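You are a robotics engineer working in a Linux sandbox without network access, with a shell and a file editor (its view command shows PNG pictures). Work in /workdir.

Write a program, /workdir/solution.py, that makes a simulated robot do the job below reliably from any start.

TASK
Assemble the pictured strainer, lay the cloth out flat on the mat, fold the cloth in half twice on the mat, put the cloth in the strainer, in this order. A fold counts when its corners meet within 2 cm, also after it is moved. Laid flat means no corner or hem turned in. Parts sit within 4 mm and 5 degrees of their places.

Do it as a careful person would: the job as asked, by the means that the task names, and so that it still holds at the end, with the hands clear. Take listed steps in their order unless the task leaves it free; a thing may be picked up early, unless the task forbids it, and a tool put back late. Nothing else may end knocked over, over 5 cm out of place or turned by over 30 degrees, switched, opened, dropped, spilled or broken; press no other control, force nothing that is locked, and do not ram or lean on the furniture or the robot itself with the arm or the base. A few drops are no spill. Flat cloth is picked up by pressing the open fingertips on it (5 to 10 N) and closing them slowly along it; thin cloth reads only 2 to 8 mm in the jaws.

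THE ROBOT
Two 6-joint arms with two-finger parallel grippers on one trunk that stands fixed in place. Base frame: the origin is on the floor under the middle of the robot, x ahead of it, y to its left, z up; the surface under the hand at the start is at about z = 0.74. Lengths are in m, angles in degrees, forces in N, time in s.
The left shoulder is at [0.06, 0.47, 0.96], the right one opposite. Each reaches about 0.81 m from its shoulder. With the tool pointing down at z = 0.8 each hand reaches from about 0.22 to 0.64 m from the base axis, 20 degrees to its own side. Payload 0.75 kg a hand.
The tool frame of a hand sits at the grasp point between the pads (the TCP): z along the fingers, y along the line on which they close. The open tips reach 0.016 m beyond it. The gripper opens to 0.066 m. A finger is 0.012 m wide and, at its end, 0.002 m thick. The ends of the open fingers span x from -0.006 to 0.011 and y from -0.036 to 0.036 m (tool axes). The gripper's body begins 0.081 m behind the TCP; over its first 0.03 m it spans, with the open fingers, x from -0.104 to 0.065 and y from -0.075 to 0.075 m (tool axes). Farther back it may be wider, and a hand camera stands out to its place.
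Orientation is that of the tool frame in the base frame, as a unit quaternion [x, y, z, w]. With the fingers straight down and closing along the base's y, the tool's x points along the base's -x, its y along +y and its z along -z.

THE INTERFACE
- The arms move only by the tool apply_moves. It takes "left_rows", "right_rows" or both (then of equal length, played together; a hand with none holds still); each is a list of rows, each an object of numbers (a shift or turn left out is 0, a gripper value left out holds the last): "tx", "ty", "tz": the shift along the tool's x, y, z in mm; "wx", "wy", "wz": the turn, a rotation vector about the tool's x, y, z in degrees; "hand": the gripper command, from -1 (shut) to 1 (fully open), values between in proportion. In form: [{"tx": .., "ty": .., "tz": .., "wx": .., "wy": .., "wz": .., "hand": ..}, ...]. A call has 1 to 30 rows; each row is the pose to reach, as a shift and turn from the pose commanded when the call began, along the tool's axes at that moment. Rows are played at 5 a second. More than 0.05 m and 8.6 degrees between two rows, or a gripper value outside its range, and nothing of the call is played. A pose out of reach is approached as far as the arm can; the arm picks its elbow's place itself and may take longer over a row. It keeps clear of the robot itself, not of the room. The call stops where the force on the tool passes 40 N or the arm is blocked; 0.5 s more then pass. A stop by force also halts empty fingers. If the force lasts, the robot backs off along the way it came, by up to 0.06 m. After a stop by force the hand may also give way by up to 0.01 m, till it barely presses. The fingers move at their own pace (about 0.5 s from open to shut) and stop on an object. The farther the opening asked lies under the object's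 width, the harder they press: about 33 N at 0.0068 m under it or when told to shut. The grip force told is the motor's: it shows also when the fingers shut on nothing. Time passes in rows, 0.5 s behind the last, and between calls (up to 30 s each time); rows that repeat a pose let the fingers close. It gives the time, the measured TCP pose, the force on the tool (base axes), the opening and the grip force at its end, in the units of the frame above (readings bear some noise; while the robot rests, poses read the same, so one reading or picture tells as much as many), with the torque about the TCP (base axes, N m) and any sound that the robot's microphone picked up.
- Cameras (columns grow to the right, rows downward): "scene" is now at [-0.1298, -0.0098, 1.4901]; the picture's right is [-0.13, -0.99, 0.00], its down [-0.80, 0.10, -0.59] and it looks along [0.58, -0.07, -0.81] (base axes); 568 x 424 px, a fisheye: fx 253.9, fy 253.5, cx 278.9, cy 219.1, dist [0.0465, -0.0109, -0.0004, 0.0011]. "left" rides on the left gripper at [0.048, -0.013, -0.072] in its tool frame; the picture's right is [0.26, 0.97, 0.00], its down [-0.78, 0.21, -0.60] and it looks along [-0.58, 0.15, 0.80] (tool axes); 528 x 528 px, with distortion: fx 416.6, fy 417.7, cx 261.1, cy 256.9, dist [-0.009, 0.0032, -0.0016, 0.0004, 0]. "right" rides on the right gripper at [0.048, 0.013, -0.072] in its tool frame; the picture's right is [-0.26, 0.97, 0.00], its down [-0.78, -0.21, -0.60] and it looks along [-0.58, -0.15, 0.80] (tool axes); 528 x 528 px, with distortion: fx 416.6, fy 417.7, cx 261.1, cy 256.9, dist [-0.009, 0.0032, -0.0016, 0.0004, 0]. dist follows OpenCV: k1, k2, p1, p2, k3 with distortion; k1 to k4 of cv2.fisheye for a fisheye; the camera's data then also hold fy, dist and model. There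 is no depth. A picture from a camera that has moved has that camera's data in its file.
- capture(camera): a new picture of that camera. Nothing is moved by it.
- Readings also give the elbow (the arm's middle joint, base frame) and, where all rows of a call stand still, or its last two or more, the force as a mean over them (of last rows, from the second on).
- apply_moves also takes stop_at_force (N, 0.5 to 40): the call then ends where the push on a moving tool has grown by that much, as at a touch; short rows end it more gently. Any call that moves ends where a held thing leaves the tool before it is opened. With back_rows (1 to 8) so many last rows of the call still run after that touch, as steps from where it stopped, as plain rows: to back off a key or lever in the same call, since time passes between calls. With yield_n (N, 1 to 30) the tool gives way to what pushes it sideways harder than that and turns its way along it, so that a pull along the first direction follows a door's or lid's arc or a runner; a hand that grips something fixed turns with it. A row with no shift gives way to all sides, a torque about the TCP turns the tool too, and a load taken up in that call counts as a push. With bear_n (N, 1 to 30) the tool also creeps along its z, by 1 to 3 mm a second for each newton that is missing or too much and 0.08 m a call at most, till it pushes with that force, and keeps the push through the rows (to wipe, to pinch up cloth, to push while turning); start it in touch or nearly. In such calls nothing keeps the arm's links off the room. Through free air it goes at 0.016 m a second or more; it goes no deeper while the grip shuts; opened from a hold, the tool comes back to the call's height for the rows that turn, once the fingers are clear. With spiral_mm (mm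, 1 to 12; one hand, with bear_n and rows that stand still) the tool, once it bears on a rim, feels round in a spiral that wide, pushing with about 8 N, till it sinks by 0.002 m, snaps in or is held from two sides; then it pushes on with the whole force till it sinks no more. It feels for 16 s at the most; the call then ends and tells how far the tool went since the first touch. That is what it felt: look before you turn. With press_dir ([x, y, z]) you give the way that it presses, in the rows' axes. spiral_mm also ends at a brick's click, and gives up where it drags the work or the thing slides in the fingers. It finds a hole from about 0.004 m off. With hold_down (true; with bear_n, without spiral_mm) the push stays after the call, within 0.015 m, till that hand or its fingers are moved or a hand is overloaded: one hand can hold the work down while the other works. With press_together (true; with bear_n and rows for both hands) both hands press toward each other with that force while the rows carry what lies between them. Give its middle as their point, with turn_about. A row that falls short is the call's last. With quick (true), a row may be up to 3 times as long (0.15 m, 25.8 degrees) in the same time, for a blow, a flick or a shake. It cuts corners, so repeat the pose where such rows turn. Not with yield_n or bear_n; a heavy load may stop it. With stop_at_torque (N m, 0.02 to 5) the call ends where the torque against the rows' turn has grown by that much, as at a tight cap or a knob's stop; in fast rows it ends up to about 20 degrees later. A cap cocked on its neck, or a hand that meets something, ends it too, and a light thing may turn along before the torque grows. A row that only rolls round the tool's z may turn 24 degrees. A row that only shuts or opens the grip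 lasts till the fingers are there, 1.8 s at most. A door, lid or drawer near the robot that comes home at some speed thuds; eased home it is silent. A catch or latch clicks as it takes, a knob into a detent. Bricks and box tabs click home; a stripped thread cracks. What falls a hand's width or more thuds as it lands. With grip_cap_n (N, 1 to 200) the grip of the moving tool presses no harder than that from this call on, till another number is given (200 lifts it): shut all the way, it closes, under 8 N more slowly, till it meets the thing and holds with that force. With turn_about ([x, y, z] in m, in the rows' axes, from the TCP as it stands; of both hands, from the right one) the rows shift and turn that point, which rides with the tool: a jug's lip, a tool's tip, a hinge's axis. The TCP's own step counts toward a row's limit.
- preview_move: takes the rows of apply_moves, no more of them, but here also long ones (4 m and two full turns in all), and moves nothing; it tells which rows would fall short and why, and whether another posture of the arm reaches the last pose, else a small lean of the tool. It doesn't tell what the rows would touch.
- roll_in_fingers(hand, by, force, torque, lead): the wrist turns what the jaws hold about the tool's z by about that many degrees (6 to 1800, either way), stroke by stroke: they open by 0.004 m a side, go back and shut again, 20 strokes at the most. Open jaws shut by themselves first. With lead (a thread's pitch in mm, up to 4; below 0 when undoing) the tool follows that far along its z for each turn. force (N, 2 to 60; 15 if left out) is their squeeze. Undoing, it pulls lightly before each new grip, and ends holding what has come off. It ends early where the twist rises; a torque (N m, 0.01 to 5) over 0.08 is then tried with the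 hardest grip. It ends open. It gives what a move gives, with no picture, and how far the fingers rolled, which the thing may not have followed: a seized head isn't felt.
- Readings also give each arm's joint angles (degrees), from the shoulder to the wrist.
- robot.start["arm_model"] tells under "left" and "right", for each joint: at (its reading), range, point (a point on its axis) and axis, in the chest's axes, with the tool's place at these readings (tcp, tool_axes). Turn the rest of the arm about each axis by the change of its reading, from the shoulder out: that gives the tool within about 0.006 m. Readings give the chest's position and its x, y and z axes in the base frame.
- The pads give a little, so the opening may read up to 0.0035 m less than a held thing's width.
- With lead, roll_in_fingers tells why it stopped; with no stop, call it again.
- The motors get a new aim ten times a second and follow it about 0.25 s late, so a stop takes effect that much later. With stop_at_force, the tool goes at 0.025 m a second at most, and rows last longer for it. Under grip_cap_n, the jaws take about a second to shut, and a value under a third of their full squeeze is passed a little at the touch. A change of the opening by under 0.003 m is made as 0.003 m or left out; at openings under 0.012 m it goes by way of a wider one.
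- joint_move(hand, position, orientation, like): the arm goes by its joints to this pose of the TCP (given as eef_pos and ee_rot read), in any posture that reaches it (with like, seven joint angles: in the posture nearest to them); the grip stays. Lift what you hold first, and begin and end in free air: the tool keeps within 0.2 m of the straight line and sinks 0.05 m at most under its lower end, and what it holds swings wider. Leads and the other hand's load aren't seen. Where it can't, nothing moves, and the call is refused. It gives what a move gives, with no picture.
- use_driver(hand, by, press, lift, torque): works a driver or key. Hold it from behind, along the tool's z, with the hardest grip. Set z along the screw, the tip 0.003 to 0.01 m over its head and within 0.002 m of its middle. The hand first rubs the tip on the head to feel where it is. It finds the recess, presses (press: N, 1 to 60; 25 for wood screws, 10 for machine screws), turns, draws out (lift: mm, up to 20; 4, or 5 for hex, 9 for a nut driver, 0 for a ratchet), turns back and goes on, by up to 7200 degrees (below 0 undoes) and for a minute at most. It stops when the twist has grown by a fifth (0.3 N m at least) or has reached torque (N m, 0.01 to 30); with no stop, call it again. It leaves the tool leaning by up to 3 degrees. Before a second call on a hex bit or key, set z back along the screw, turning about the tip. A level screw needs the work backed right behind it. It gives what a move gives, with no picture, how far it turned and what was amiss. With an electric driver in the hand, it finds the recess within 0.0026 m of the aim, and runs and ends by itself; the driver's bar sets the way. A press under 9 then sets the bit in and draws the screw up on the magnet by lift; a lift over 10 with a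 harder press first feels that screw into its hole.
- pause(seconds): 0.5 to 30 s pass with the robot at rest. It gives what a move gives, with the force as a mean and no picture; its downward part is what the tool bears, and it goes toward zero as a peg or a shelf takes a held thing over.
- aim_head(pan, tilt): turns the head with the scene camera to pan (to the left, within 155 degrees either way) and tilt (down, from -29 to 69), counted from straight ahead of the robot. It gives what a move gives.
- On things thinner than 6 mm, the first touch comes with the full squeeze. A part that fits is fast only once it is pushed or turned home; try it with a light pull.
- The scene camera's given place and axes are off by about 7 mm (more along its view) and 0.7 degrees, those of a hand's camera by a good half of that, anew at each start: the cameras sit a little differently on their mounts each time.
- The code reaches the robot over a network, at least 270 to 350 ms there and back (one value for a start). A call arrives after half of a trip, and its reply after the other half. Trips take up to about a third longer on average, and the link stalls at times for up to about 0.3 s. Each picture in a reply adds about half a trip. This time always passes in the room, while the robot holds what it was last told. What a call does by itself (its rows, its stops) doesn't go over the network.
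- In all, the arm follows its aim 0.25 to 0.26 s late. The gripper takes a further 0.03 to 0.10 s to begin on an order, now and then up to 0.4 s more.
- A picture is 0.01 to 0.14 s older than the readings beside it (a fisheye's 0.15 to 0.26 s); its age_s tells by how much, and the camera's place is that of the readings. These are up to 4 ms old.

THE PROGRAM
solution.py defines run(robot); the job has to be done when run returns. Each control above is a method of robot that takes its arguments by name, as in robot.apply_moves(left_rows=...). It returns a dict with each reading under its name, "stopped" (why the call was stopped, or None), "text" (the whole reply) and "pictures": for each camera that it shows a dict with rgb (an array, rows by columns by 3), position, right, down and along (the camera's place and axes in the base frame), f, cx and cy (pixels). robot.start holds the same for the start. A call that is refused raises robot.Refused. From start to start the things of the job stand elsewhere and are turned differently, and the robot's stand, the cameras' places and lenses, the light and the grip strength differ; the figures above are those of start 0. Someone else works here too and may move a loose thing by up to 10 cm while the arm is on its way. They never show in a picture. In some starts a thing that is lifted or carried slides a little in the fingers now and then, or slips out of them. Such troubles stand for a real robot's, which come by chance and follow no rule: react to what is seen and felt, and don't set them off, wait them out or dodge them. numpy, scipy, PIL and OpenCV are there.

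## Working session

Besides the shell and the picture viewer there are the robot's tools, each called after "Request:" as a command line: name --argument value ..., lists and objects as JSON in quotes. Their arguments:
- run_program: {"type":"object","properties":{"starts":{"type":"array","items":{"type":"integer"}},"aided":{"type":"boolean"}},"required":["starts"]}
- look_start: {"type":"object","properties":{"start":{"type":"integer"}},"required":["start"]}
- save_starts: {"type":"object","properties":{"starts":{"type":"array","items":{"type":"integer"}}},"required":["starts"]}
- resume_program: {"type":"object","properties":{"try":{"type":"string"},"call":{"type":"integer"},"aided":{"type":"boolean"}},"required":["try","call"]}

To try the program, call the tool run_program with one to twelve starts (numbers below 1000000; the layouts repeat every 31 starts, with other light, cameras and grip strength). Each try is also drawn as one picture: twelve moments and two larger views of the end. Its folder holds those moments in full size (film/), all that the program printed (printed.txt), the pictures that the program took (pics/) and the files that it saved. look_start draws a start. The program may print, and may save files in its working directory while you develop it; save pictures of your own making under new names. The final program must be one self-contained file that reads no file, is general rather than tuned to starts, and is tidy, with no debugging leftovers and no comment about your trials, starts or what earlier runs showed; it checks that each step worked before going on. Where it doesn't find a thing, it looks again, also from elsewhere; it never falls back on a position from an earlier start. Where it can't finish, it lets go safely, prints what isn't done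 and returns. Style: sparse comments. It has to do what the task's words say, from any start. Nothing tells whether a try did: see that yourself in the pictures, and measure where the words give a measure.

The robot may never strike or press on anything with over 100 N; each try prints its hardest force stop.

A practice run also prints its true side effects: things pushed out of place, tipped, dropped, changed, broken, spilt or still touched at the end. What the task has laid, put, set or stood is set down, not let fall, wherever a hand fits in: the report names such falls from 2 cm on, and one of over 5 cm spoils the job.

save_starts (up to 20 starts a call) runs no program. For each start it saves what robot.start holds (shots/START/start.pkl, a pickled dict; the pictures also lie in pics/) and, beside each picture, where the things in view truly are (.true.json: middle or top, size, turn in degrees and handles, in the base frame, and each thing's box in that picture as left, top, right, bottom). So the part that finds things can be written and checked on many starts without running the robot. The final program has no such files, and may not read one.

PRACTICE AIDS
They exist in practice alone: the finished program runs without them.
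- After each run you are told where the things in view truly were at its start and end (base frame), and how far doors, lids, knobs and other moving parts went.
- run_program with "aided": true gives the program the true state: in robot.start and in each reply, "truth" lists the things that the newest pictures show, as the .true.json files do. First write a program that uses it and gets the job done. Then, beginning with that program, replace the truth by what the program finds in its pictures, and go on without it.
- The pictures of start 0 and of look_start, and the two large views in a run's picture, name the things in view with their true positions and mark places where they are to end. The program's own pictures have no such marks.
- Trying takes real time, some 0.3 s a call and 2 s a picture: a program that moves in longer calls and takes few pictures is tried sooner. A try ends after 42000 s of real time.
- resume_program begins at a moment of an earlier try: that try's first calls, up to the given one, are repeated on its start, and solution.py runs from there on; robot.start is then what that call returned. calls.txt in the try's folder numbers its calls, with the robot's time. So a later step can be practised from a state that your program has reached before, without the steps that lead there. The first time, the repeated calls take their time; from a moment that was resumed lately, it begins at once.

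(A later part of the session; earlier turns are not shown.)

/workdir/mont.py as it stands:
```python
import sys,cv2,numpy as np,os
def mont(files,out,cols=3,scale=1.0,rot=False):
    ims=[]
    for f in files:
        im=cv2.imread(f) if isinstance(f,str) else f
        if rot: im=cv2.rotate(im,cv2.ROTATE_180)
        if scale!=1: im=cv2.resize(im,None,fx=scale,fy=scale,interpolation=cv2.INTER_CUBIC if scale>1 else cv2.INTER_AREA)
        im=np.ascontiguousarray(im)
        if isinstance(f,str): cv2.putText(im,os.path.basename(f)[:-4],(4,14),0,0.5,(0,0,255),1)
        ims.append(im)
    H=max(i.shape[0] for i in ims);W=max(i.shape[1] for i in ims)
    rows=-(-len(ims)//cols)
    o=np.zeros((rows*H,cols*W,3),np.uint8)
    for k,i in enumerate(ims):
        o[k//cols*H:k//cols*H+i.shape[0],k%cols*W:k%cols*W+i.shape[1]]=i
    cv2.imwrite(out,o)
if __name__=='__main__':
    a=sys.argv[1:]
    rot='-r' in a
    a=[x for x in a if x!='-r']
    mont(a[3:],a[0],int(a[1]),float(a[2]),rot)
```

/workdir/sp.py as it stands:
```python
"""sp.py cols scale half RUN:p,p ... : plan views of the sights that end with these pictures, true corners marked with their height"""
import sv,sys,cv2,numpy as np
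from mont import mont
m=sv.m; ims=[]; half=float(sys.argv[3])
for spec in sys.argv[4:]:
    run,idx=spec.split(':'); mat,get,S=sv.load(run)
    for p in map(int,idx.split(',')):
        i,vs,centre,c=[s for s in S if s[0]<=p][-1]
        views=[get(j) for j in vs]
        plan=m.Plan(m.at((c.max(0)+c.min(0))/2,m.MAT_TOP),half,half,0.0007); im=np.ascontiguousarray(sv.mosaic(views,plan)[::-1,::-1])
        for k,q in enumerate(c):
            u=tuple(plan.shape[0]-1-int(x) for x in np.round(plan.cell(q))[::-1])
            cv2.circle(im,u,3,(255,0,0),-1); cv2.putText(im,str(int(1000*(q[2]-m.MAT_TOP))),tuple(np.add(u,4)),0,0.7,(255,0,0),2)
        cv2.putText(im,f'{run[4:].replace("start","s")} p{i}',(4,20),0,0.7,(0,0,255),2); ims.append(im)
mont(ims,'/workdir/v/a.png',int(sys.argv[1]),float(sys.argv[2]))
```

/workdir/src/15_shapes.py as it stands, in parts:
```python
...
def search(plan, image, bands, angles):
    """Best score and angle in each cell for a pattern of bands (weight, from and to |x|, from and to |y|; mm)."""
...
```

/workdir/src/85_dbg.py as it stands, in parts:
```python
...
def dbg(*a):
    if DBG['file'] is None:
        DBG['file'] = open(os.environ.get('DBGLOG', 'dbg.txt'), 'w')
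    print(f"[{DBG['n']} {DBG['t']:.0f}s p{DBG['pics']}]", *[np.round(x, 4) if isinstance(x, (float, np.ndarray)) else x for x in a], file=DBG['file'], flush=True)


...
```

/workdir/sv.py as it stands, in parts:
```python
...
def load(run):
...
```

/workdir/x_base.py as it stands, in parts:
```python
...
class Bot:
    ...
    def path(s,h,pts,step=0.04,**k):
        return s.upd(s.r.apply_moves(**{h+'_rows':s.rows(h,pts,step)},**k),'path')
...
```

```bash
cd /workdir && cat > an13.py <<'EOF'
"""true offset of the rail at each ease step"""
import pickle,sys,re,glob,numpy as np,os
for d in sorted(glob.glob(f'runs/{sys.argv[1]}_start*'),key=lambda d:int(d.split('start')[1])):
    if not os.path.exists(d+'/log.pkl'): continue
    start,calls,notes=pickle.load(open(d+'/log.pkl','rb')); calls=[c for c in calls if not isinstance(c[2],str)]
    dish=None; seq=[]; last=-9
    def flush():
        if seq:
            a=np.array(seq)[3:]
            if len(a): print(d[14:],int(a[0,0]),'s',int(a[0,8]),'x',*a[:,4].astype(int),'y',int(a[1%len(a),5]),int(a[-1,5]),'z',*(a[:,6]-26).round().astype(int),'yaw',int(a[1%len(a),7]),'e %.1f'%a[-1,3], 'w',a[-1,9])
        seq.clear()
    for l in open(d+'/dbg.txt'):
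        m=re.match(r'\[(\d+) .*\] eased (\S+) \[(.*)\]',l)
        if not m: continue
        n=int(m[1]); v=[float(x) for x in m[3].split()]
        if n!=last+1: flush()
        last=n
        for c in calls[max(0,n-12):n]:
            for t in c[2].get('truth') or []:
                if t['name']=='stoneware dish': dish=np.array(t['centre']); dy=t['yaw']
        rails=[t for t in calls[n-1][2].get('truth') or [] if t['name']=='bearer rail']
        if not rails or dish is None or calls[n-1][2]['right_width']<0.012: continue
        r=min(rails,key=lambda t:abs(t['centre'][0]-calls[n-1][2]['right_eef_pos'][0])+abs(t['centre'][1]-dish[1]))
        o=(np.array(r['centre'])-dish)*1000; seat=round(o[0]/75)
        seq.append([n,v[0],v[1],v[2],round(o[0]-75*seat),round(o[1]),o[2],(r['yaw']-dy+45)%90-45,seat,calls[n-1][2]['right_width']*1000])
    flush()
EOF
python3 an13.py 019 | cut -c1-90
```

```text
0 65 s -1 x 0 0 -1 -1 y -1 -1 z 12 10 5 4 yaw 0 e 3.1 w 14.8
0 78 s -1 x -2 -2 -1 y 0 0 z 12 9 8 yaw 0 e 3.5 w 14.8
0 90 s -1 x 0 -1 1 1 1 y -1 -1 z 12 9 4 1 0 yaw 0 e 1.9 w 14.8
0 120 s 0 x -1 1 2 y -1 -1 z 12 9 8 yaw 0 e 3.4 w 15.100000000000001
0 132 s 0 x -3 -1 1 y -2 -2 z 11 10 8 yaw 0 e 3.2 w 15.100000000000001
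0 144 s 0 x 2 1 0 0 0 y -1 -1 z 13 11 5 2 0 yaw 0 e 1.6 w 15.100000000000001
0 197 s 1 x 0 0 0 0 y -2 -2 z 13 10 4 4 yaw 0 e 3.2 w 14.8
0 210 s 1 x -1 -2 -1 y -1 -1 z 12 9 8 yaw 0 e 3.1 w 15.100000000000001
0 222 s 1 x 2 3 3 y -3 -3 z 13 12 12 yaw 0 e 7.8 w 14.8
0 234 s 1 x 0 0 0 0 0 y -1 -1 z 13 11 5 2 0 yaw 0 e 0.6 w 14.8
1 63 s -1 x 0 0 0 0 0 0 y 1 0 z 13 10 5 0 0 0 yaw 0 e 3.1 w 14.8
1 78 s -1 x -2 -2 -2 -2 y 0 0 z 13 10 8 8 yaw 0 e 5.5 w 15.2
1 91 s -1 x 2 1 1 1 y 0 0 z 12 10 6 4 yaw 0 e 3.7 w 14.8
1 104 s -1 x 0 0 0 0 0 y 0 0 z 13 10 6 4 4 yaw 0 e 5.0 w 14.8
1 118 s -1 x 0 0 0 y 2 2 z 14 11 8 yaw 0 e 3.5 w 14.8
1 130 s -1 x -3 -3 -2 -2 y 0 1 z 13 11 8 8 yaw 0 e 6.3 w 14.8
1 143 s -1 x 1 4 5 y 1 1 z 10 9 8 yaw 0 e 3.8 w 14.8
1 155 s -1 x -1 0 -1 -1 y -1 -1 z 12 9 6 4 yaw -1 e 3.0 w 14.8
1 168 s -1 x 0 -1 0 1 1 y 0 1 z 13 8 3 0 0 yaw 0 e 1.7 w 14.8
1 200 s 0 x -1 -1 0 0 -1 y 0 -1 z 14 11 6 3 0 yaw 0 e 0.7 w 15.2
1 232 s 1 x -1 -1 -1 -1 -1 y 0 0 z 13 11 6 4 4 yaw 0 e 4.6 w 14.8
1 246 s 1 x -2 -1 -1 -1 y 0 1 z 13 12 8 8 yaw 0 e 5.8 w 14.8
1 259 s 1 x 1 2 2 y 1 1 z 12 10 8 yaw 0 e 3.2 w 14.8
1 271 s 1 x 0 -1 -1 -1 y -1 -1 z 14 11 7 4 yaw 0 e 3.0 w 14.8
1 284 s 1 x 1 1 0 y 1 1 z 14 11 8 yaw -1 e 3.6 w 14.8
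1 296 s 1 x -4 -4 -3 -3 y 0 1 z 14 9 8 8 yaw 0 e 5.6 w 14.8
1 309 s 1 x 3 2 2 y -1 0 z 14 12 8 yaw 0 e 3.7 w 14.8
1 321 s 1 x -2 -2 -1 -1 -1 y -1 -1 z 13 10 6 4 4 yaw 0 e 4.9 w 14.8
1 335 s 1 x 0 1 1 1 y 0 0 z 14 11 5 4 yaw 0 e 3.5 w 14.8
1 374 s 1 x 0 -1 -1 -1 -1 y -1 -1 z 12 10 5 4 4 yaw 0 e 4.9 w 14.8
1 388 s 1 x -2 -2 -1 y -1 -1 z 13 10 8 yaw 0 e 3.1 w 14.8
1 400 s 1 x -1 -2 0 1 1 y -1 0 z 13 9 5 2 0 yaw 0 e 0.6 w 14.8
2 68 s -1 x 1 0 0 0 0 y 0 0 z 13 10 6 2 0 yaw 0 e 1.1 w 14.8
2 99 s 0 x 0 0 0 0 0 y -1 -1 z 14 11 6 3 1 yaw 0 e 1.6 w 14.8
2 127 s 1 x -1 -1 0 0 0 y 0 1 z 12 10 4 1 0 yaw 0 e 1.0 w 15.100000000000001
3 67 s -1 x -2 -1 0 0 0 y 0 1 z 13 12 6 4 4 yaw 0 e 4.8 w 14.9
3 81 s -1 x -3 -2 0 0 0 y 0 0 z 12 9 4 2 0 yaw 0 e 1.4 w 14.9
3 112 s 0 x -1 1 0 0 0 y -2 -1 z 12 10 4 2 0 yaw 0 e 1.8 w 14.9
3 144 s 1 x -2 0 0 1 1 y -2 -1 z 12 10 5 2 0 yaw 0 e 1.7 w 15.0
4 68 s -1 x 0 0 -1 -1 -1 0 y 0 1 z 14 12 7 4 4 1 yaw 0 e 1.3 w 14.8
4 97 s 0 x 0 0 0 0 -1 y 0 -1 z 13 10 5 2 0 yaw 0 e 1.1 w 15.0
4 127 s 1 x -1 -1 -1 0 0 -1 y 0 2 z 14 10 6 4 4 0 yaw 0 e 0.4 w 14.8
5 69 s -1 x -2 -2 -3 y 2 2 z 16 15 12 yaw 0 e 4.2 w 15.0
5 81 s -1 x -3 -4 -3 -3 y 1 1 z 15 13 8 8 yaw 0 e 3.4 w 15.4
5 94 s -1 x 0 0 -1 0 0 y 0 0 z 15 12 8 4 3 yaw 0 e 2.3 w 15.0
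5 123 s -1 x -2 -1 -1 -1 y 2 3 z 15 12 8 8 yaw 0 e 3.8 w 15.0
5 136 s -1 x -4 -2 -2 -1 y 1 1 z 14 12 8 8 yaw 0 e 4.4 w 15.0
5 149 s -1 x -1 -1 0 0 1 y 0 0 z 13 11 5 1 0 yaw 0 e -0.3 w 15.0
5 180 s -1 x -3 -2 -2 -2 -2 -1 y 1 2 z 15 13 7 4 4 4 yaw 0 e 2.8 w 15.0
5 211 s -1 x -2 -2 -1 -1 -1 0 y 1 1 z 14 12 7 4 4 3 yaw 0 e 2.3 w 15.0
5 240 s -1 x -2 -2 -2 -2 y 2 2 z 15 13 8 8 yaw 0 e 3.8 w 15.0
5 253 s -1 x -3 -3 -2 -1 y 0 0 z 14 12 8 7 yaw 0 e 3.0 w 15.4
5 266 s -1 x -1 -1 0 0 0 y 2 1 z 14 12 6 2 0 yaw 0 e -0.4 w 15.0
5 298 s 0 x -3 -1 0 0 y 2 2 z 12 11 8 8 yaw 0 e 4.5 w 15.0
5 311 s 0 x -2 -4 -3 -2 y 1 1 z 16 11 8 8 yaw 0 e 3.2 w 15.4
5 324 s 0 x 1 -1 1 0 0 y -2 -1 z 14 10 5 2 0 yaw 0 e 0.6 w 15.0
5 354 s 1 x -3 -2 -1 -1 y 1 1 z 15 12 8 8 yaw -1 e 4.8 w 15.0
5 367 s 1 x -3 -3 -3 y 2 2 z 17 15 12 yaw 0 e 4.0 w 15.0
5 379 s 1 x 0 1 1 1 1 1 y 0 -1 z 12 10 7 4 4 4 yaw 0 e 4.0 w 15.0
5 394 s 1 x -2 -2 -2 -2 y 0 0 z 15 12 8 8 yaw 0 e 5.1 w 15.0
5 407 s 1 x -1 -1 -1 -1 -1 0 y 1 2 z 15 12 6 4 4 3 yaw -1 e 2.7 w 15.0
6 66 s -1 x -1 -1 0 0 0 y 0 1 z 13 9 6 2 0 yaw 0 e 1.4 w 15.100000000000001
6 97 s 0 x 0 0 1 1 y -1 -1 z 12 9 5 4 yaw 0 e 3.3 w 15.100000000000001
6 110 s 0 x -1 -1 -1 y 0 0 z 13 10 8 yaw 0 e 3.4 w 15.100000000000001
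6 122 s 0 x 1 1 1 1 y -1 -1 z 11 8 5 4 yaw 0 e 3.9 w 15.100000000000001
6 135 s 0 x -1 1 1 y -1 -1 z 12 11 8 yaw 0 e 3.4 w 15.100000000000001
6 147 s 0 x 0 0 0 1 1 y 1 1 z 12 9 3 0 0 yaw 0 e 1.6 w 15.100000000000001
6 179 s 1 x -1 -1 0 y -1 -1 z 13 11 8 yaw 0 e 3.1 w 15.100000000000001
6 191 s 1 x 0 0 -1 y -2 -2 z 13 11 8 yaw -1 e 3.2 w 15.100000000000001
6 203 s 1 x 1 0 0 0 0 y -2 -3 z 12 9 4 4 4 yaw 0 e 5.3 w 15.100000000000001
6 217 s 1 x 0 0 0 0 0 y -2 -3 z 13 11 6 4 4 yaw 0 e 5.2 w 15.100000000000001
6 231 s 1 x 1 1 0 y 0 0 z 13 11 8 yaw -1 e 3.5 w 15.100000000000001
6 243 s 1 x -2 -3 -2 -2 y 0 0 z 15 12 8 8 yaw -1 e 5.8 w 15.100000000000001
6 256 s 1 x 4 3 y -4 -4 z 13 12 yaw 0 e 3.0 w 15.100000000000001
6 267 s 1 x -1 -2 -2 -2 y -3 -3 z 13 10 8 8 yaw 0 e 6.4 w 15.100000000000001
6 280 s 1 x 1 0 1 0 0 y 0 0 z 13 10 5 1 0 yaw 0 e 1.4 w 15.100000000000001
7 67 s -1 x 1 -1 -1 -1 -1 y 0 0 z 13 11 6 4 4 yaw 0 e 4.9 w 15.2
7 81 s -1 x -1 -1 -2 -1 y 1 0 z 13 12 8 8 yaw 0 e 5.6 w 15.2
7 94 s -1 x 1 1 0 -1 -1 y 0 -1 z 13 10 5 1 0 yaw 0 e 1.1 w 15.100000000000001
7 123 s 0 x 0 0 0 0 0 y -1 -1 z 13 11 5 2 0 yaw 0 e 1.0 w 15.100000000000001
7 153 s 1 x 0 0 0 0 0 y -1 -1 z 11 9 5 2 0 yaw 0 e 1.2 w 15.100000000000001
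9 85 s -1 x -1 -1 -1 -1 y 0 0 z 14 10 8 8 yaw 0 e 5.3 w 15.0
9 98 s -1 x -1 -1 -1 -1 y 0 0 z 11 8 4 4 yaw 0 e 4.8 w 15.0
9 111 s -1 x 1 1 0 1 1 y 1 0 z 13 11 5 1 0 yaw 0 e 1.0 w 15.0
9 141 s 0 x 0 -1 -1 0 0 y 0 0 z 15 10 8 4 4 yaw 0 e 4.5 w 15.0
9 155 s 0 x -2 -1 0 0 1 y 0 0 z 13 10 6 2 1 yaw 0 e 1.3 w 15.0
9 184 s 1 x 0 -1 -1 -1 y -1 -1 z 15 12 8 8 yaw -1 e 6.0 w 15.0
9 197 s 1 x -1 0 0 0 0 y -2 -3 z 12 10 6 4 4 yaw 0 e 5.1 w 15.0
9 211 s 1 x 0 0 0 0 0 y 0 -1 z 15 12 6 3 1 yaw -1 e 0.9 w 15.0
10 65 s -1 x -1 -1 0 0 0 y 1 0 z 14 11 6 2 0 yaw 0 e 0.3 w 15.0
10 93 s 0 x -1 0 1 1 y 1 1 z 13 11 8 8 yaw 0 e 5.4 w 15.0
10 106 s 0 x -1 -2 -2 -1 y 0 0 z 15 11 8 8 yaw 0 e 5.5 w 15.0
10 119 s 0 x 1 2 2 2 y 0 -1 z 13 11 8 8 yaw 0 e 6.0 w 15.0
10 132 s 0 x -1 -1 0 0 0 0 y -1 -1 z 14 11 7 4 4 1 yaw 0 e 1.0 w 15.0
10 165 s 1 x -1 -1 0 0 0 y 1 1 z 14 12 7 3 0 yaw 0 e 0.6 w 15.0
11 68 s -1 x 1 1 1 1 y 1 0 z 12 11 6 4 yaw 0 e 3.3 w 14.8
11 81 s -1 x 0 -1 -2 y 0 0 z 13 11 8 yaw 0 e 3.0 w 14.8
11 93 s -1 x 2 2 1 y -2 -2 z 12 12 12 yaw 0 e 7.7 w 15.0
11 105 s -1 x 0 0 0 0 y -1 -1 z 13 10 8 8 yaw 1 e 5.6 w 15.0
11 118 s -1 x -1 -1 0 0 y 1 1 z 12 8 4 4 yaw 0 e 3.4 w 14.8
11 131 s -1 x -1 -1 -1 y 0 0 z 13 10 8 yaw 0 e 3.5 w 14.8
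11 143 s -1 x 2 2 2 y -1 -1 z 8 8 8 yaw 0 e 7.6 w 15.0
11 155 s -1 x 0 0 -1 y -3 -3 z 13 9 8 yaw 0 e 4.3 w 14.8
11 167 s -1 x 2 2 2 y 1 1 z 12 9 8 yaw 0 e 4.5 w 14.8
11 203 s -1 x 0 0 1 0 0 y 0 0 z 12 9 3 0 0 yaw 0 e 1.5 w 14.8
11 255 s 0 x -1 0 1 1 y 0 1 z 11 9 5 4 yaw 0 e 3.8 w 14.8
11 268 s 0 x -1 -1 -1 -1 -1 y -1 1 z 12 9 5 4 4 yaw 0 e 5.2 w 14.8
11 282 s 0 x -1 1 1 1 y 1 1 z 7 6 1 0 yaw 0 e 3.3 w 14.8
11 295 s 0 x 0 0 0 1 1 y -3 -2 z 12 10 5 4 4 yaw 0 e 5.2 w 14.8
11 309 s 0 x 0 0 -1 0 0 y 1 1 z 13 10 3 1 0 yaw -1 e 1.9 w 14.8
11 338 s 1 x -1 0 2 2 y -2 -1 z 12 10 8 8 yaw -1 e 6.2 w 15.0
11 351 s 1 x -2 -1 -1 -1 -1 y -2 -1 z 13 10 6 4 4 yaw -1 e 4.8 w 14.8
11 365 s 1 x -1 0 2 y -1 -1 z 12 10 8 yaw -1 e 3.2 w 14.8
11 377 s 1 x -1 -1 0 1 y -4 -3 z 11 9 4 4 yaw 0 e 3.6 w 14.8
11 390 s 1 x 0 -1 -1 -1 -1 1 y 1 1 z 14 11 7 4 4 2 yaw -1 e 2.6 w 15.0
```

```bash
cd /workdir && grep -l "spiral" runs/*/solution.py exp/*.py 2>/dev/null | sed 's/_start.*//' | sort | uniq -c; ls exp; grep -h "def ease_in" -A32 runs/013_start0/solution.py 2>/dev/null | head -60; ls *.md *.txt 2>/dev/null
```

```text
common.py
e1.py
e2.py
e3.py
e4.py
e5.py
r1.py
r2.py
r3.py
```

```bash
cd /workdir && python3 sumr.py 019 0 1 6 7 9 10 11 | cut -c1-170 | grep -v "MOVED\|FOLD\|STOWED"
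```

```text
== runs/019_start0
305/p70 open 0.27 Cl off6 P1.8 kite0.42 tip 1 0.35 P2.1 str0.295>0.332 T
331/p73 open 0.45 Cl off23 P6.8 kite0.3 tip 54 0.23 P2.1 str0.218>0.251 T
358/p76 open 0.62 H1R1 (7.38 3.3 26, 1) (7.44 5.7 52, 124) P2.3/2.6 T
375/p78 open 0.78 H2R2 (8.64 5.5 12, 1) (11.3 3.3 36, 0) P2.1/2.3 T
392/p80 open 0.88 H3R0 (5.57 8.1 4, 8) (8.89 8.4 27, 8) (8.89 inf 8, 27) (9.09 6.4 4, 7) (9.09 inf 7, 4) P2.1/2.3 T
411/p84 open 0.73 H0R2 (6.93 6.0 14, 30) P1.8/2.1 T
428/p86 open 0.85 Cl off1 P1.8 kite0.38 tip 18 0.29 P2.1 str0.241>0.284 T
456/p89 open 0.5 Cl off9 P8.3 kite0.44 tip 41 0.20 F
477/p94 open 0.46 H1R0 (11.7 4.9 1, 3) P8.3/1.8 T
493/p96 open 0.76 H2R1 (8.83 9.3 11, 17) (8.83 inf 17, 11) P2.1/2.6 T
511/p98 open 0.85 H3R2 (9.28 7.6 15, 8) (10.0 6.6 9, 8) (10.0 inf 8, 9) (11.2 7.1 37, 9) P1.8/1.8 T
530/p102 open 0.89 H0R1 (6.88 5.8 5, 10) (7.80 inf 3, 10) (7.80 inf 10, 3) P3.1/2.1 T
547/p104 open 0.96
547/p104 FLAT open 0.96 top 0.767 [[302, 147, 4], [292, -110, 10], [556, -139, 8], [563, 114, 23]] sides [257 266 254 2 P2.3/1.8
== runs/019_start1
 STOP:slip
512/p95 open 0.31 Cl off2 P2.6 kite0.42 tip 3 0.30 P6.3 str0.255>0.294 T
539/p98 open 0.48 Cl off2 P1.5 kite0.49 tip 29 0.30 P2.2 str0.267>0.305 T
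565/p101 open 0.61 H2R2 (7.30 6.3 0, 6) (8.64 8.9 42, 127) P2.2/2.2 T
582/p103 open 0.86 H3R0 (4.05 inf 4, 0) (6.25 inf 4, 22) (6.25 inf 22, 4) (10.5 7.5 22, 3) P4.1/0.0 P2.2 T
604/p105 open 0.66 Cl off1 P2.2 kite0.28 tip 46 0.21 F
622/p108 open 0.29 Cl off60 P3.0 kite0.27 tip 22 0.21 F
639/p111 open 0.28 Cl off53 P2.2 kite0.41 tip 55 0.25 F
660/p116 open 0.42 H0R2 (12.5 inf 96, 64) !no hem of the cloth is in reach F
668/p120 open 0.42 Cl off23 P2.2 kite0.38 tip 5 0.27 P2.2 str0.229>0.264 T
695/p123 open 0.42 Cl off2 P1.9 kite0.56 tip 42 0.32 P2.2 str0.306>0.344 T
723/p126 open 0.46 Cl off1 P2.2 kite0.29 tip 5 0.23 F
744/p131 open 0.32
== runs/019_start6
430/p87 open 0.23 Cl off1 P2.5 kite0.4 tip 26 0.29 P1.9 str0.237>0.274 T
456/p90 open 0.47 H3R2 (9.70 5.6 42, 1) (10.2 5.3 1, 15) P3.2/6.0 STOP:right hand out of reach, approached as far as the ar F
475/p92 open 0.37 Cl off7 P2.4 kite0.43 tip 2 0.27 P1.6 str0.207>0.255 T
504/p95 open 0.37 Cl off50 P3.1 kite0.26 tip 5 0.23 F
525/p100 open 0.27 Cl off68 P8.0 kite0.3 tip 12 0.21 F
542/p103 open 0.35 Cl off86 P2.5 kite0.35 tip 4 0.22 P5.3 str0.203>0.251 T
568/p106 open 0.54 Cl off2 P2.4 kite0.35 tip 23 0.25 P1.9 str0.216>0.252 T
596/p109 open 0.62 H0R1 (10.5 3.5 2, 12) P2.3/2.3 T
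617/p113 open 0.88 H1R2 (4.16 6.2 16, 3) (4.16 inf 3, 16) (4.19 6.2 16, 4) (4.19 inf 4, 16) (4.30 6.2 16, 4) (4.30 inf 4, 16) P2.0/2.2 T
635/p115 open 0.97
635/p115 FLAT open 0.97 top 0.759 [[574, 138, 3], [309, 130, 1], [315, -141, 8], [583, -135, 2]] sides [265 271 268 273 P2.4/2.1
== runs/019_start7
280/p63 open 0.25 Cl off3 P2.5 kite0.33 tip 3 0.31 P5.2 str0.239>0.282 T
306/p66 open 0.44 H0R1 (10.2 3.6 3, 20) P2.9/2.0 T
324/p68 open 0.5 H1R2 (6.97 5.1 3, 2) (6.97 inf 2, 3) (8.33 3.3 2, 7) P10.4/2.4 T
346/p72 open 0.49 Cl off1 P3.8 kite0.27 tip 7 0.19 F
368/p77 open 0.29 Cl off0 P9.7 kite0.4 tip 0 0.32 P2.2 str0.270>0.309 T
395/p80 open 0.48 Cl off9 P2.8 kite0.38 tip 11 0.31 P2.5 str0.243>0.273 T
422/p83 open 0.43 Cl off9 P2.4 kite0.33 tip 5 0.30 P2.8 str0.227>0.265 T
451/p86 open 0.42 H2R0 (8.58 6.8 8, 25) P2.4/0.0 P0.0 P0.0 F
476/p88 open 0.42 Cl off13 P2.5 kite0.52 tip 49 0.28 P2.1 str0.226>0.268 T
504/p91 open 0.55 Cl off20 P2.2 kite0.38 tip 51 0.27 P2.3 str0.258>0.304 T
530/p94 open 0.41 H3R1 (10.9 4.7 23, 2) P2.4/2.3 T
547/p96 open 0.64 Cl off56 P2.0 kite0.39 tip 2 0.26 P2.3 str0.247>0.278 T
574/p99 open 0.53 H0R0 (8.64 12. 60, 78) P0.0/0.0 P0.0/1.8 P1.9 F
602/p101 open 0.54 H1R1 (9.14 12. 43, 73) (10.9 5.4 5, 11) P2.4/2.9 T
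== runs/019_start9
275/p63 open 0.27 Cl off3 P2.1 kite0.49 tip 63 0.27 P2.7 str0.197>0.230 T
302/p66 open 0.33 Cl off1 P1.8 kite0.42 tip 15 0.31 P2.1 str0.255>0.297 T
330/p69 open 0.64 H2R0 (7.69 3.7 0, 11) P2.4/2.1 T
347/p71 open 0.84 H3R1 (6.23 7.4 14, 3) (6.94 7.2 14, 2) (6.94 inf 2, 14) P2.4/1.8 T
367/p75 open 0.82 H0R0 (9.35 5.4 8, 21) P1.8/1.5 T
385/p77 open 0.85 H1R1 (4.67 6.2 8, 6) (7.05 7.3 8, 24) (7.05 inf 24, 8) P1.8/2.4 T
402/p79 open 0.95 Cl off6 P2.7 kite0.48 tip 22 0.32 P1.8 str0.277>0.320 T
429/p82 open 0.55 H2R2 (10.5 4.4 17, 7) P2.7/2.4 T
446/p84 open 0.61 H3R0 (9.46 8.3 114, 13) (9.46 9.1 13, 114) (10.8 7.1 13, 23) P1.2/6.0 P0.0 P1.8 T
477/p86 open 0.47 Cl off4 P2.7 kite0.32 tip 77 0.20 P0.0 P8.7 str0.171>0.211 T
513/p89 open 0.5 Cl off98 P3.0 kite0.24 tip 28 0.13 F
534/p94 open 0.25 Cl off6 P2.4 kite0.41 tip 4 0.31 P1.5 str0.273>0.314 T
561/p97 open 0.55 H0R2 (7.55 3.5 7, 7) P2.4/7.8 T
578/p99 open 0.83 H1R0 (9.59 3.3 3, 5) (10.4 5.5 10, 31) (10.9 6.0 10, 3) (10.9 inf 3, 10) P2.4/2.1 T
== runs/019_start10
231/p54 open 0.25 Cl off3 P2.4 kite0.52 tip 1 0.32 P2.4 str0.269>0.304 T
258/p57 open 0.48 H3R1 (3.09 4.2 0, 2) P2.4/2.4 T
274/p59 open 0.76 Cl off2 P2.1 kite0.47 tip 10 0.28 F
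295/p64 open 0.48 Cl off11 P2.1 kite0.34 tip 1 0.30 P3.2 str0.235>0.278 T
323/p67 open 0.45 H0R0 (12.0 4.0 53, 2) (12.7 4.3 2, 16) P0.0/2.4 P0.0 P0.0 F
349/p69 open 0.46 Cl off3 P1.8 kite0.46 tip 69 0.30 P1.8 str0.253>0.294 T
377/p72 open 0.55 Cl off19 P1.8 kite0.47 tip 6 0.33 P2.1 str0.296>0.339 T
403/p75 open 0.46 H1R1 (10.8 5.4 25, 1) P2.4/2.4 T
420/p77 open 0.81 H2R2 (4.99 9.9 1, 12) (4.99 inf 12, 1) P2.4/2.4 T
436/p79 open 0.94 H3R0 (6.78 3.9 4, 1) (8.07 7.4 1, 16) (8.07 inf 16, 1) P6.3/2.4 T
450/p81 open 0.7 H0R2 (6.66 3.5 1, 1) P2.4/2.4 T
467/p83 open 0.89 Cl off2 P6.6 kite0.43 tip 17 0.26 P2.1 str0.224>0.266 T
496/p86 open 0.48 H1R0 (9.14 3.3 11, 2) P1.8/8.8 T
512/p88 open 0.86 H2R1 (6.71 5.5 7, 19) (8.03 3.3 1, 3) P1.8/2.8 T
== runs/019_start11
 STOP:slip
458/p92 open 0.23 Cl off0 P2.3 kite0.45 tip 40 0.28 P2.1 str0.216>0.249 T
484/p95 open 0.39 Cl off2 P2.3 kite0.28 tip 8 0.24 P1.7 str0.170>0.186 T
513/p98 open 0.74 H0R0 (8.66 7.1 23, 6) (11.8 2.9 5, 53) P0.0/1.7 P0.0 P0.0 F
539/p100 open 0.73 H1R1 (5.99 6.5 16, 5) P1.3/2.7 P0.8 P0.0 F
565/p102 open 0.74 H2R2 (5.61 8.5 8, 9) (6.11 8.5 8, 11) (9.68 3.0 3, 53) P2.7/2.1 T
583/p104 open 0.98
583/p104 FLAT open 0.98 top 0.756 [[554, 124, 4], [289, 111, 4], [292, -159, 5], [563, -151, 1]] sides [265 270 271 275 STOP:slip P10.8/9.9
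599/p106 open 0.93 H3R0 (4.77 4.0 0, 1) (5.21 7.8 1, 2) (5.21 14. 2, 1) (6.69 7.1 6, 2) P2.7/2.5 T
614/p108 open 0.78 H0R2 (10.1 3.3 0, 4) P1.9/2.1 T
635/p112 open 0.86 H1R0 (6.00 5.4 6, 3) (8.58 4.4 0, 3) (8.58 11. 3, 0) P1.9/9.7 T
653/p114 open 0.96
653/p114 FLAT open 0.96 top 0.756 [[310, 117, 9], [568, 111, 11], [558, -164, 3], [299, -148, 9]] sides [258 275 260 26 P2.5/3.0
696/p124 open 0.29 Cl off8 P2.7 kite0.29 tip 35 0.21 F
718/p129 open 0.29
```

```bash
cd /workdir && python3 sp.py 6 0.46 0.2 019_start0:76,78,80,86,94,96,98,102 019_start1:101,103 019_start2:76,78 019_start3:67,69,71,76,78,80 019_start4:102,104 019_start5:115,117,119 019_start6:113 019_start9:69,71,75,77,97,99 019_start10:75,77,81,83,88 019_start11:112
```

```text
(no output)
```

View /workdir/v/a.png

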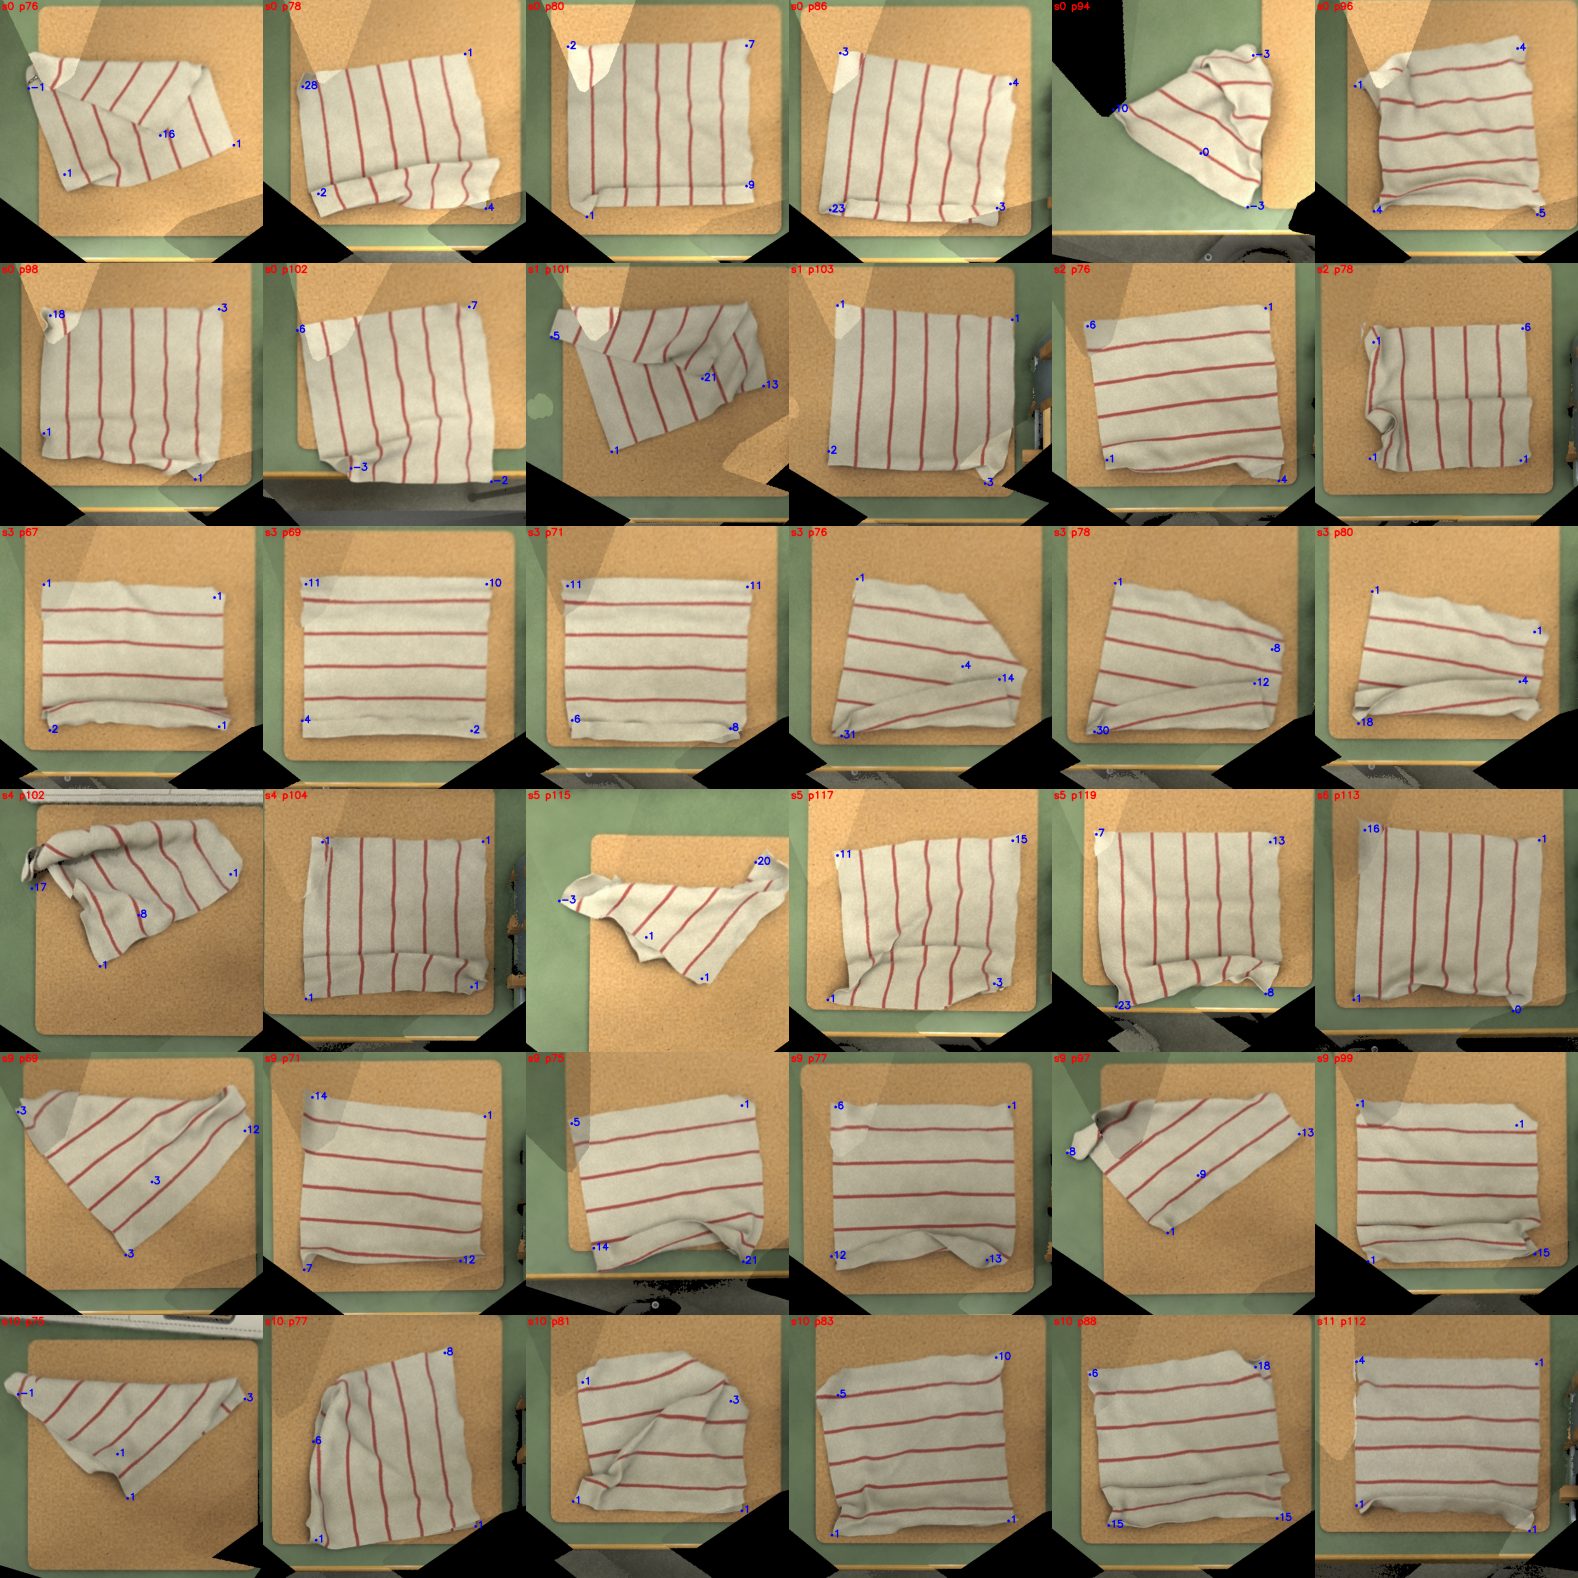

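```bash
cd /workdir && cat > an16.py <<'EOF'
"""hem lays: style, flip, corner offsets, result"""
import re,glob,sys,numpy as np,ast
rows=[]
for run in sys.argv[1:]:
  for d in sorted(glob.glob(f'runs/{run}_start*')):
    cur=None
    for l in open(d+'/dbg.txt'):
        m=re.match(r'\[(\d+) (\d+)s p(\d+)\] (.*)',l)
        if not m: continue
        n,t,p,x=m.groups(); w=x.split()
        def C(): return np.array(ast.literal_eval(re.search(r'\[\[.*\]\]',x)[0]))
        def sgn(c): return np.sign(np.cross(c[2]-c[0],c[3]-c[1])[2])
        if w[0]=='STATE':
            c=C()
            if cur and cur.get('done'):
                held=np.argsort(-cur['curtain'][:,2])[:2]; far=[i for i in range(4) if i not in held]
                rows.append((cur['H'],cur['R'],'flip' if sgn(c)!=sgn(cur['c']) else 'same',cur['off'],cur['w'],cur['open'],w[2],'held z',c[held,2].tolist(),'x',c[held,0].tolist(),'far z',c[far,2].tolist(),'hang',cur['curtain'][held,2].tolist(),d[14:]+' p'+p))
            cur=dict(c=c,open=w[2],best=1e9)
        elif w[0]=='HEM': cur.update(H=w[1],R=w[2])
        elif w[0]=='hem':
            v=float(w[1])+float(w[2])/2
            if v<cur['best']: cur.update(best=v,off=re.search(r'\[(\d+, \d+)\]',x)[0])
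        elif w[0]=='curtain': cur['curtain']=C()
        elif cur and 'curtain' in cur and 'w' not in cur and x.startswith('['): cur['w']=x
        elif w[0]=='STEP' and w[1]=='hem': cur['done']=w[2]=='True'
for r in sorted(rows):
    if max(ast.literal_eval(r[3]))<=17: print(*r)
EOF
python3 an16.py 019
```

```text
0 0 flip [1, 3] [2.4, 1.9] 0.79 0.86 held z [13, 3] x [329, 334] far z [3, 1] hang [287, 276] 8 p109
0 1 flip [4, 15] [2.2, 1.6] 0.86 0.97 held z [1, 4] x [301, 295] far z [3, 1] hang [293, 289] 5 p121
0 1 flip [5, 10] [1.6, 2.1] 0.89 0.96 held z [10, 4] x [292, 302] far z [8, 23] hang [296, 277] 0 p104
0 1 same [2, 12] [2.3, 2.3] 0.62 0.88 held z [1, 0] x [297, 280] far z [1, 16] hang [284, 266] 6 p113
0 1 same [2, 6] [2.2, 1.8] 0.7 0.96 held z [11, 7] x [286, 289] far z [9, 19] hang [288, 285] 4 p69
0 2 same [0, 3] [2.2, 2.1] 0.67 0.95 held z [1, 1] x [314, 315] far z [1, 1] hang [283, 280] 3 p65
0 2 same [0, 4] [1.7, 2.1] 0.78 0.86 held z [1, 1] x [315, 276] far z [4, 1] hang [268, 268] 11 p112
0 2 same [1, 1] [2.4, 2.4] 0.7 0.89 held z [1, 1] x [312, 290] far z [10, 5] hang [279, 276] 10 p83
0 2 same [7, 7] [2.4, 1.8] 0.55 0.83 held z [15, 1] x [307, 296] far z [1, 1] hang [300, 273] 9 p99
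1 0 flip [6, 3] [1.7, 9.3] 0.86 0.96 held z [9, 9] x [299, 310] far z [11, 3] hang [278, 276] 11 p114
1 0 same [1, 3] [2.8, 2.0] 0.52 0.94 held z [2, 1] x [309, 314] far z [3, 1] hang [278, 264] 4 p63
1 0 same [1, 3] [3.4, 1.8] 0.46 0.76 held z [5, 4] x [307, 312] far z [4, 1] hang [293, 281] 0 p96
1 0 same [11, 2] [1.8, 2.8] 0.48 0.86 held z [15, 15] x [316, 305] far z [6, 18] hang [288, 282] 10 p88
1 0 same [3, 1] [3.0, 3.6] 0.95 0.77 held z [1, 2] x [322, 317] far z [1, 1] hang [277, 274] 3 p67
1 0 same [6, 4] [1.8, 1.8] 0.41 0.95 held z [1, 8] x [298, 305] far z [6, 1] hang [277, 263] 2 p74
1 1 flip [8, 6] [1.8, 2.4] 0.85 0.95 held z [9, 14] x [316, 316] far z [1, 3] hang [274, 274] 9 p79
1 2 flip [3, 2] [10.3, 2.5] 0.5 0.49 held z [3, 3] x [283, 290] far z [1, 1] hang [305, 294] 7 p72
1 2 same [16, 3] [1.6, 2.3] 0.88 0.97 held z [1, 8] x [309, 315] far z [3, 2] hang [287, 275] 6 p115
1 2 same [3, 1] [1.6, 2.4] 0.55 0.97 held z [5, 5] x [292, 293] far z [1, 1] hang [280, 278] 8 p94
2 0 flip [17, 3] [1.8, 2.1] 0.82 0.97 held z [22, 16] x [307, 313] far z [8, 11] hang [271, 261] 4 p106
2 0 same [0, 11] [2.4, 2.1] 0.64 0.84 held z [7, 12] x [319, 332] far z [14, 1] hang [260, 253] 9 p71
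2 0 same [0, 3] [2.4, 2.4] 0.51 0.88 held z [1, 2] x [312, 311] far z [1, 1] hang [252, 246] 8 p103
2 1 flip [3, 14] [2.2, 2.1] 0.77 0.86 held z [2, 4] x [332, 347] far z [11, 10] hang [266, 250] 3 p69
2 1 flip [8, 1] [2.7, 2.1] 0.94 0.96 held z [8, 20] x [269, 283] far z [14, 8] hang [271, 254] 4 p65
2 1 same [11, 17] [2.1, 2.3] 0.76 0.85 held z [1, 1] x [293, 364] far z [3, 18] hang [262, 241] 0 p98
2 1 same [3, 0] [2.2, 2.2] 0.95 0.87 held z [4, 1] x [290, 321] far z [6, 1] hang [254, 239] 2 p76
2 1 same [3, 15] [1.9, 2.6] 0.4 0.83 held z [1, 3] x [297, 321] far z [15, 11] hang [265, 256] 5 p117
2 2 flip [12, 1] [2.1, 2.3] 0.78 0.88 held z [1, 9] x [311, 358] far z [2, 7] hang [291, 261] 0 p80
2 2 flip [8, 9] [2.5, 2.1] 0.74 0.98 held z [5, 4] x [292, 289] far z [4, 1] hang [283, 277] 11 p104
2 2 same [0, 5] [2.2, 1.9] 0.55 0.89 held z [1, 1] x [348, 306] far z [1, 1] hang [250, 248] 8 p118
2 2 same [0, 6] [2.2, 2.2] 0.61 0.86 held z [2, 3] x [351, 302] far z [1, 1] hang [254, 250] 1 p103
2 2 same [1, 12] [2.4, 2.4] 0.81 0.94 held z [1, 1] x [315, 301] far z [13, 1] hang [261, 259] 10 p79
2 2 same [17, 7] [2.4, 2.1] 0.55 0.61 held z [4, 1] x [351, 313] far z [12, 8] hang [257, 251] 9 p84
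3 0 flip [4, 8] [2.1, 2.3] 0.88 0.73 held z [8, 8] x [295, 305] far z [1, 18] hang [290, 285] 0 p84
3 0 same [0, 1] [2.7, 2.3] 0.93 0.78 held z [1, 1] x [309, 293] far z [4, 1] hang [291, 284] 11 p108
3 0 same [4, 1] [2.1, 2.4] 0.94 0.7 held z [1, 1] x [296, 310] far z [3, 1] hang [288, 271] 10 p81
3 1 flip [14, 3] [2.4, 1.8] 0.84 0.82 held z [14, 21] x [288, 269] far z [5, 1] hang [309, 303] 9 p75
3 1 flip [3, 0] [2.2, 2.2] 0.88 0.79 held z [4, 9] x [276, 289] far z [1, 1] hang [287, 286] 8 p107
3 1 flip [8, 12] [2.9, 2.1] 0.97 0.73 held z [13, 10] x [267, 280] far z [1, 1] hang [311, 291] 4 p110
3 1 same [0, 2] [2.4, 2.4] 0.48 0.76 held z [1, 1] x [308, 301] far z [1, 1] hang [288, 284] 10 p59
3 2 flip [15, 8] [1.8, 1.6] 0.85 0.89 held z [-3, -2] x [255, 234] far z [6, 7] hang [311, 288] 0 p102
3 2 flip [8, 15] [1.9, 1.6] 0.83 0.86 held z [8, 23] x [269, 250] far z [7, 13] hang [315, 278] 5 p119
```

```bash
cd /workdir && cat snap.py build.py exp/r3.py | head -120; cat src/10_core.py | sed -n 1,135p
```

```text
"""snap.py RUN...: stores the calibration of a try in state/ for resumed experiments"""
import sys,pickle,os,numpy as np,replay
os.environ['DBGLOG']='/dev/null'
for run in sys.argv[1:]:
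    m=replay.module(f'/workdir/runs/{run}/solution.py'); fake=replay.Fake('/workdir/runs/'+run)
    rig=m.Rig(m.Recorder(fake)); mat=m.calibrate(rig); sieve=m.assemble(rig,mat)
    key=tuple([c for c in fake.calls if not isinstance(c[2],str) and 'scene' in c[2]['pictures']][-1][2]['pictures']['scene']['position'])
    st=dict(arms={a.name:a.__dict__ for a in rig.arms},scene=(rig.scene_error,rig.scene_balance),mat=mat,sieve=sieve,truth=m.DBG['truth'],start=int(run.split('start')[1]))
    pickle.dump((key,st),open(f"state/{st['start']}.pkl",'wb')); print(run,key,fake.i)
"""build.py MAIN [final | RUN:CALL...]: concatenates src/ with the given main into solution.py; starts embed stored calibrations"""
import sys,glob,re,pickle,zlib,base64
main=sys.argv[1]; final=sys.argv[2:]==['final']
parts=[f for f in sorted(glob.glob('/workdir/src/[0-8]*.py')) if not(final and 'dbg' in f)]+main.split('+')
s=''.join(open(f).read() for f in parts)
if final: s=''.join(l for l in s.splitlines(True) if not l.rstrip().endswith('# DBG')); s=re.sub(r'\n{4,}','\n\n\n',s).rstrip()+'\n'
else:
    states={}
    for spec in sys.argv[2:]:
        run,call=spec.split(':'); t=[float(l.split()[1]) for l in open(f'/workdir/runs/{run}/calls.txt') if l.split()[0]==call][0]
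        states[t]=pickle.load(open(f"/workdir/state/{re.search(r'start([0-9]+)',run)[1]}.pkl",'rb'))[1]
    s+='\n\nrun = recorded(run)\nSTATES = '+repr(base64.b64encode(zlib.compress(pickle.dumps(states))).decode())+'\n'
open('/workdir/solution.py','w').write(s); compile(s,'solution.py','exec')


def run(robot):
    rig, mat, sieve = restore(robot)
    h = Handling(rig, mat, sieve); L, R = rig.arms
    sight = h.look(np.array([0.42, mat[1, 3], MAT_TOP]))
    show('flat', mat)
    q, pairs = corner_fold1(h, quad_show(sight, mat), 0.03, {L: 0.003, R: 0.003}, {L: 0, R: 0}, {L: (0.03, 0.015), R: (0.035, 0.006)})
    rig.park()
    rng = np.random.default_rng(int(mat[1, 3] * 1000) + 500)
    out = []
    while len(out) < 120:
        p = np.array([rng.uniform(0.3, 0.42), rng.uniform(-0.1, 0.1), 0.8])
        d = toward(rng.uniform(0, 360)) * rng.uniform(0.04, 0.08)
        poses = {arm: pose(p + arm.side * d, tool_down(rng.choice([0, 90, 180, -90]) + rng.uniform(-20, 20), rng.uniform(0, 40), arm.bearing(p) + rng.uniform(-50, 50))) for arm in rig.arms}
        qs = {arm: arm.reach(T) for arm, T in poses.items()}
        if any(q is None for q in qs.values()):
            continue
        gap = hand_gap(*poses.values())
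        if not -0.012 < gap < 0.045:
            continue
        rows = {}
        for arm in rig.arms:
            ups = [arm.goal + (qs[arm] - arm.goal) * t for t in (0.25, 0.5, 0.75, 0.9, 1)]
            rows[arm.name + '_rows'] = [rig.row(arm, u, 0.02) for u in ups]
        try:
            r = robot.preview_move(**rows)
            text = r['text']
        except robot.Refused as e:
            text = 'REFUSED ' + str(e)
        out.append((gap, [arm.chain(qs[arm])[0] for arm in rig.arms], list(qs.values()), text))
    pickle.dump(out, open('previews.pkl', 'wb'))
"""Assemble the strainer, lay the cloth flat, fold it twice and put it in the strainer."""
import collections
import contextlib
import functools
import itertools

import cv2
import numpy as np
from scipy.ndimage import map_coordinates, maximum_filter1d
from scipy.spatial.transform import Rotation

TABLE = 0.74
MAT_TOP = TABLE + 0.004
UP = np.array([0.0, 0.0, 1.0])


class Failed(Exception):
    """A step that could not be completed."""


# ---------------------------------------------------------------- geometry

def unit(v):
    v = np.asarray(v, float)
    return v / np.maximum(np.linalg.norm(v, axis=-1, keepdims=True), 1e-12)


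def norm(v):
    return np.linalg.norm(v, axis=-1)


def turn(rotvec):
    return cv2.Rodrigues(np.asarray(rotvec, float))[0]


def rotvec(R):
    return Rotation.from_matrix(R).as_rotvec()


def spin(degrees):
    return turn(UP * np.radians(degrees))


def heading(v):
    return np.degrees(np.arctan2(v[1], v[0]))


def toward(degrees):
    return spin(degrees)[:, 0]


def wrap(degrees, period=360):
    return (degrees + period / 2) % period - period / 2


def at(p, z):
    return np.array([p[0], p[1], z], float)


def pose(p, R=np.eye(3)):
    T = np.eye(4)
    T[:3, :3], T[:3, 3] = R, p
    return T


def apply(T, points):
    return np.asarray(points, float) @ T[:3, :3].T + T[:3, 3]


def inverse(T):
    return pose(-T[:3, :3].T @ T[:3, 3], T[:3, :3].T)


def shifted(T, v):
    return pose(T[:3, 3] + v, T[:3, :3])


def backed(T, distance):
    return shifted(T, -T[:3, 2] * distance)


def nudged(T, x):
    """T shifted by x[:3] and turned about its own origin by x[3:], in base axes."""
    return pose(T[:3, 3] + x[:3], turn(x[3:]) @ T[:3, :3])


def difference(A, B):
    """The nudge that takes B to A."""
    return np.r_[A[:3, 3] - B[:3, 3], rotvec(A[:3, :3] @ B[:3, :3].T)]


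def orthonormal(M):
    U, _, V = np.linalg.svd(np.asarray(M, float))
    return U @ V


def tool_down(yaw, lean=0.0, lean_heading=None):
    """Fingers down, the hand camera looking along yaw; the tips then swung by lean toward lean_heading."""
    axis = np.cross(toward(yaw if lean_heading is None else lean_heading), UP)
    return turn(axis * np.radians(lean)) @ spin(yaw) @ np.diag([-1.0, 1.0, -1.0])


def least_squares(residuals, x, scale=1.0, steps=5):
    """Gauss-Newton with Cauchy weights; x is in units of its prior spread about zero."""
    x = np.array(x, float)
    for _ in range(steps):
        r = residuals(x)
        J = np.stack([(residuals(x + 1e-3 * e) - r) / 1e-3 for e in np.eye(len(x))], 1)
        w = 1 / (1 + (r / scale) ** 2)
        x -= np.linalg.solve(J.T @ (J * w[:, None]) + np.eye(len(x)), J.T @ (w * r) + x)
    return x


def disc(radius):
    size = 2 * int(round(radius)) + 1
    return cv2.getStructuringElement(cv2.MORPH_ELLIPSE, (size, size))


def blur(image, sigma):
    return cv2.GaussianBlur(np.asarray(image, np.float32), (0, 0), sigma)


def largest(mask):
    count, labels, stats, _ = cv2.connectedComponentsWithStats(mask.astype(np.uint8))
    if count < 2:
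        return np.zeros(mask.shape, bool)
    return labels == 1 + np.argmax(stats[1:, cv2.CC_STAT_AREA])


# ---------------------------------------------------------------- pictures

class View:
    """One picture with its lens, its pose T and colour features."""

    def __init__(self, picture, balance, hidden=None):
```

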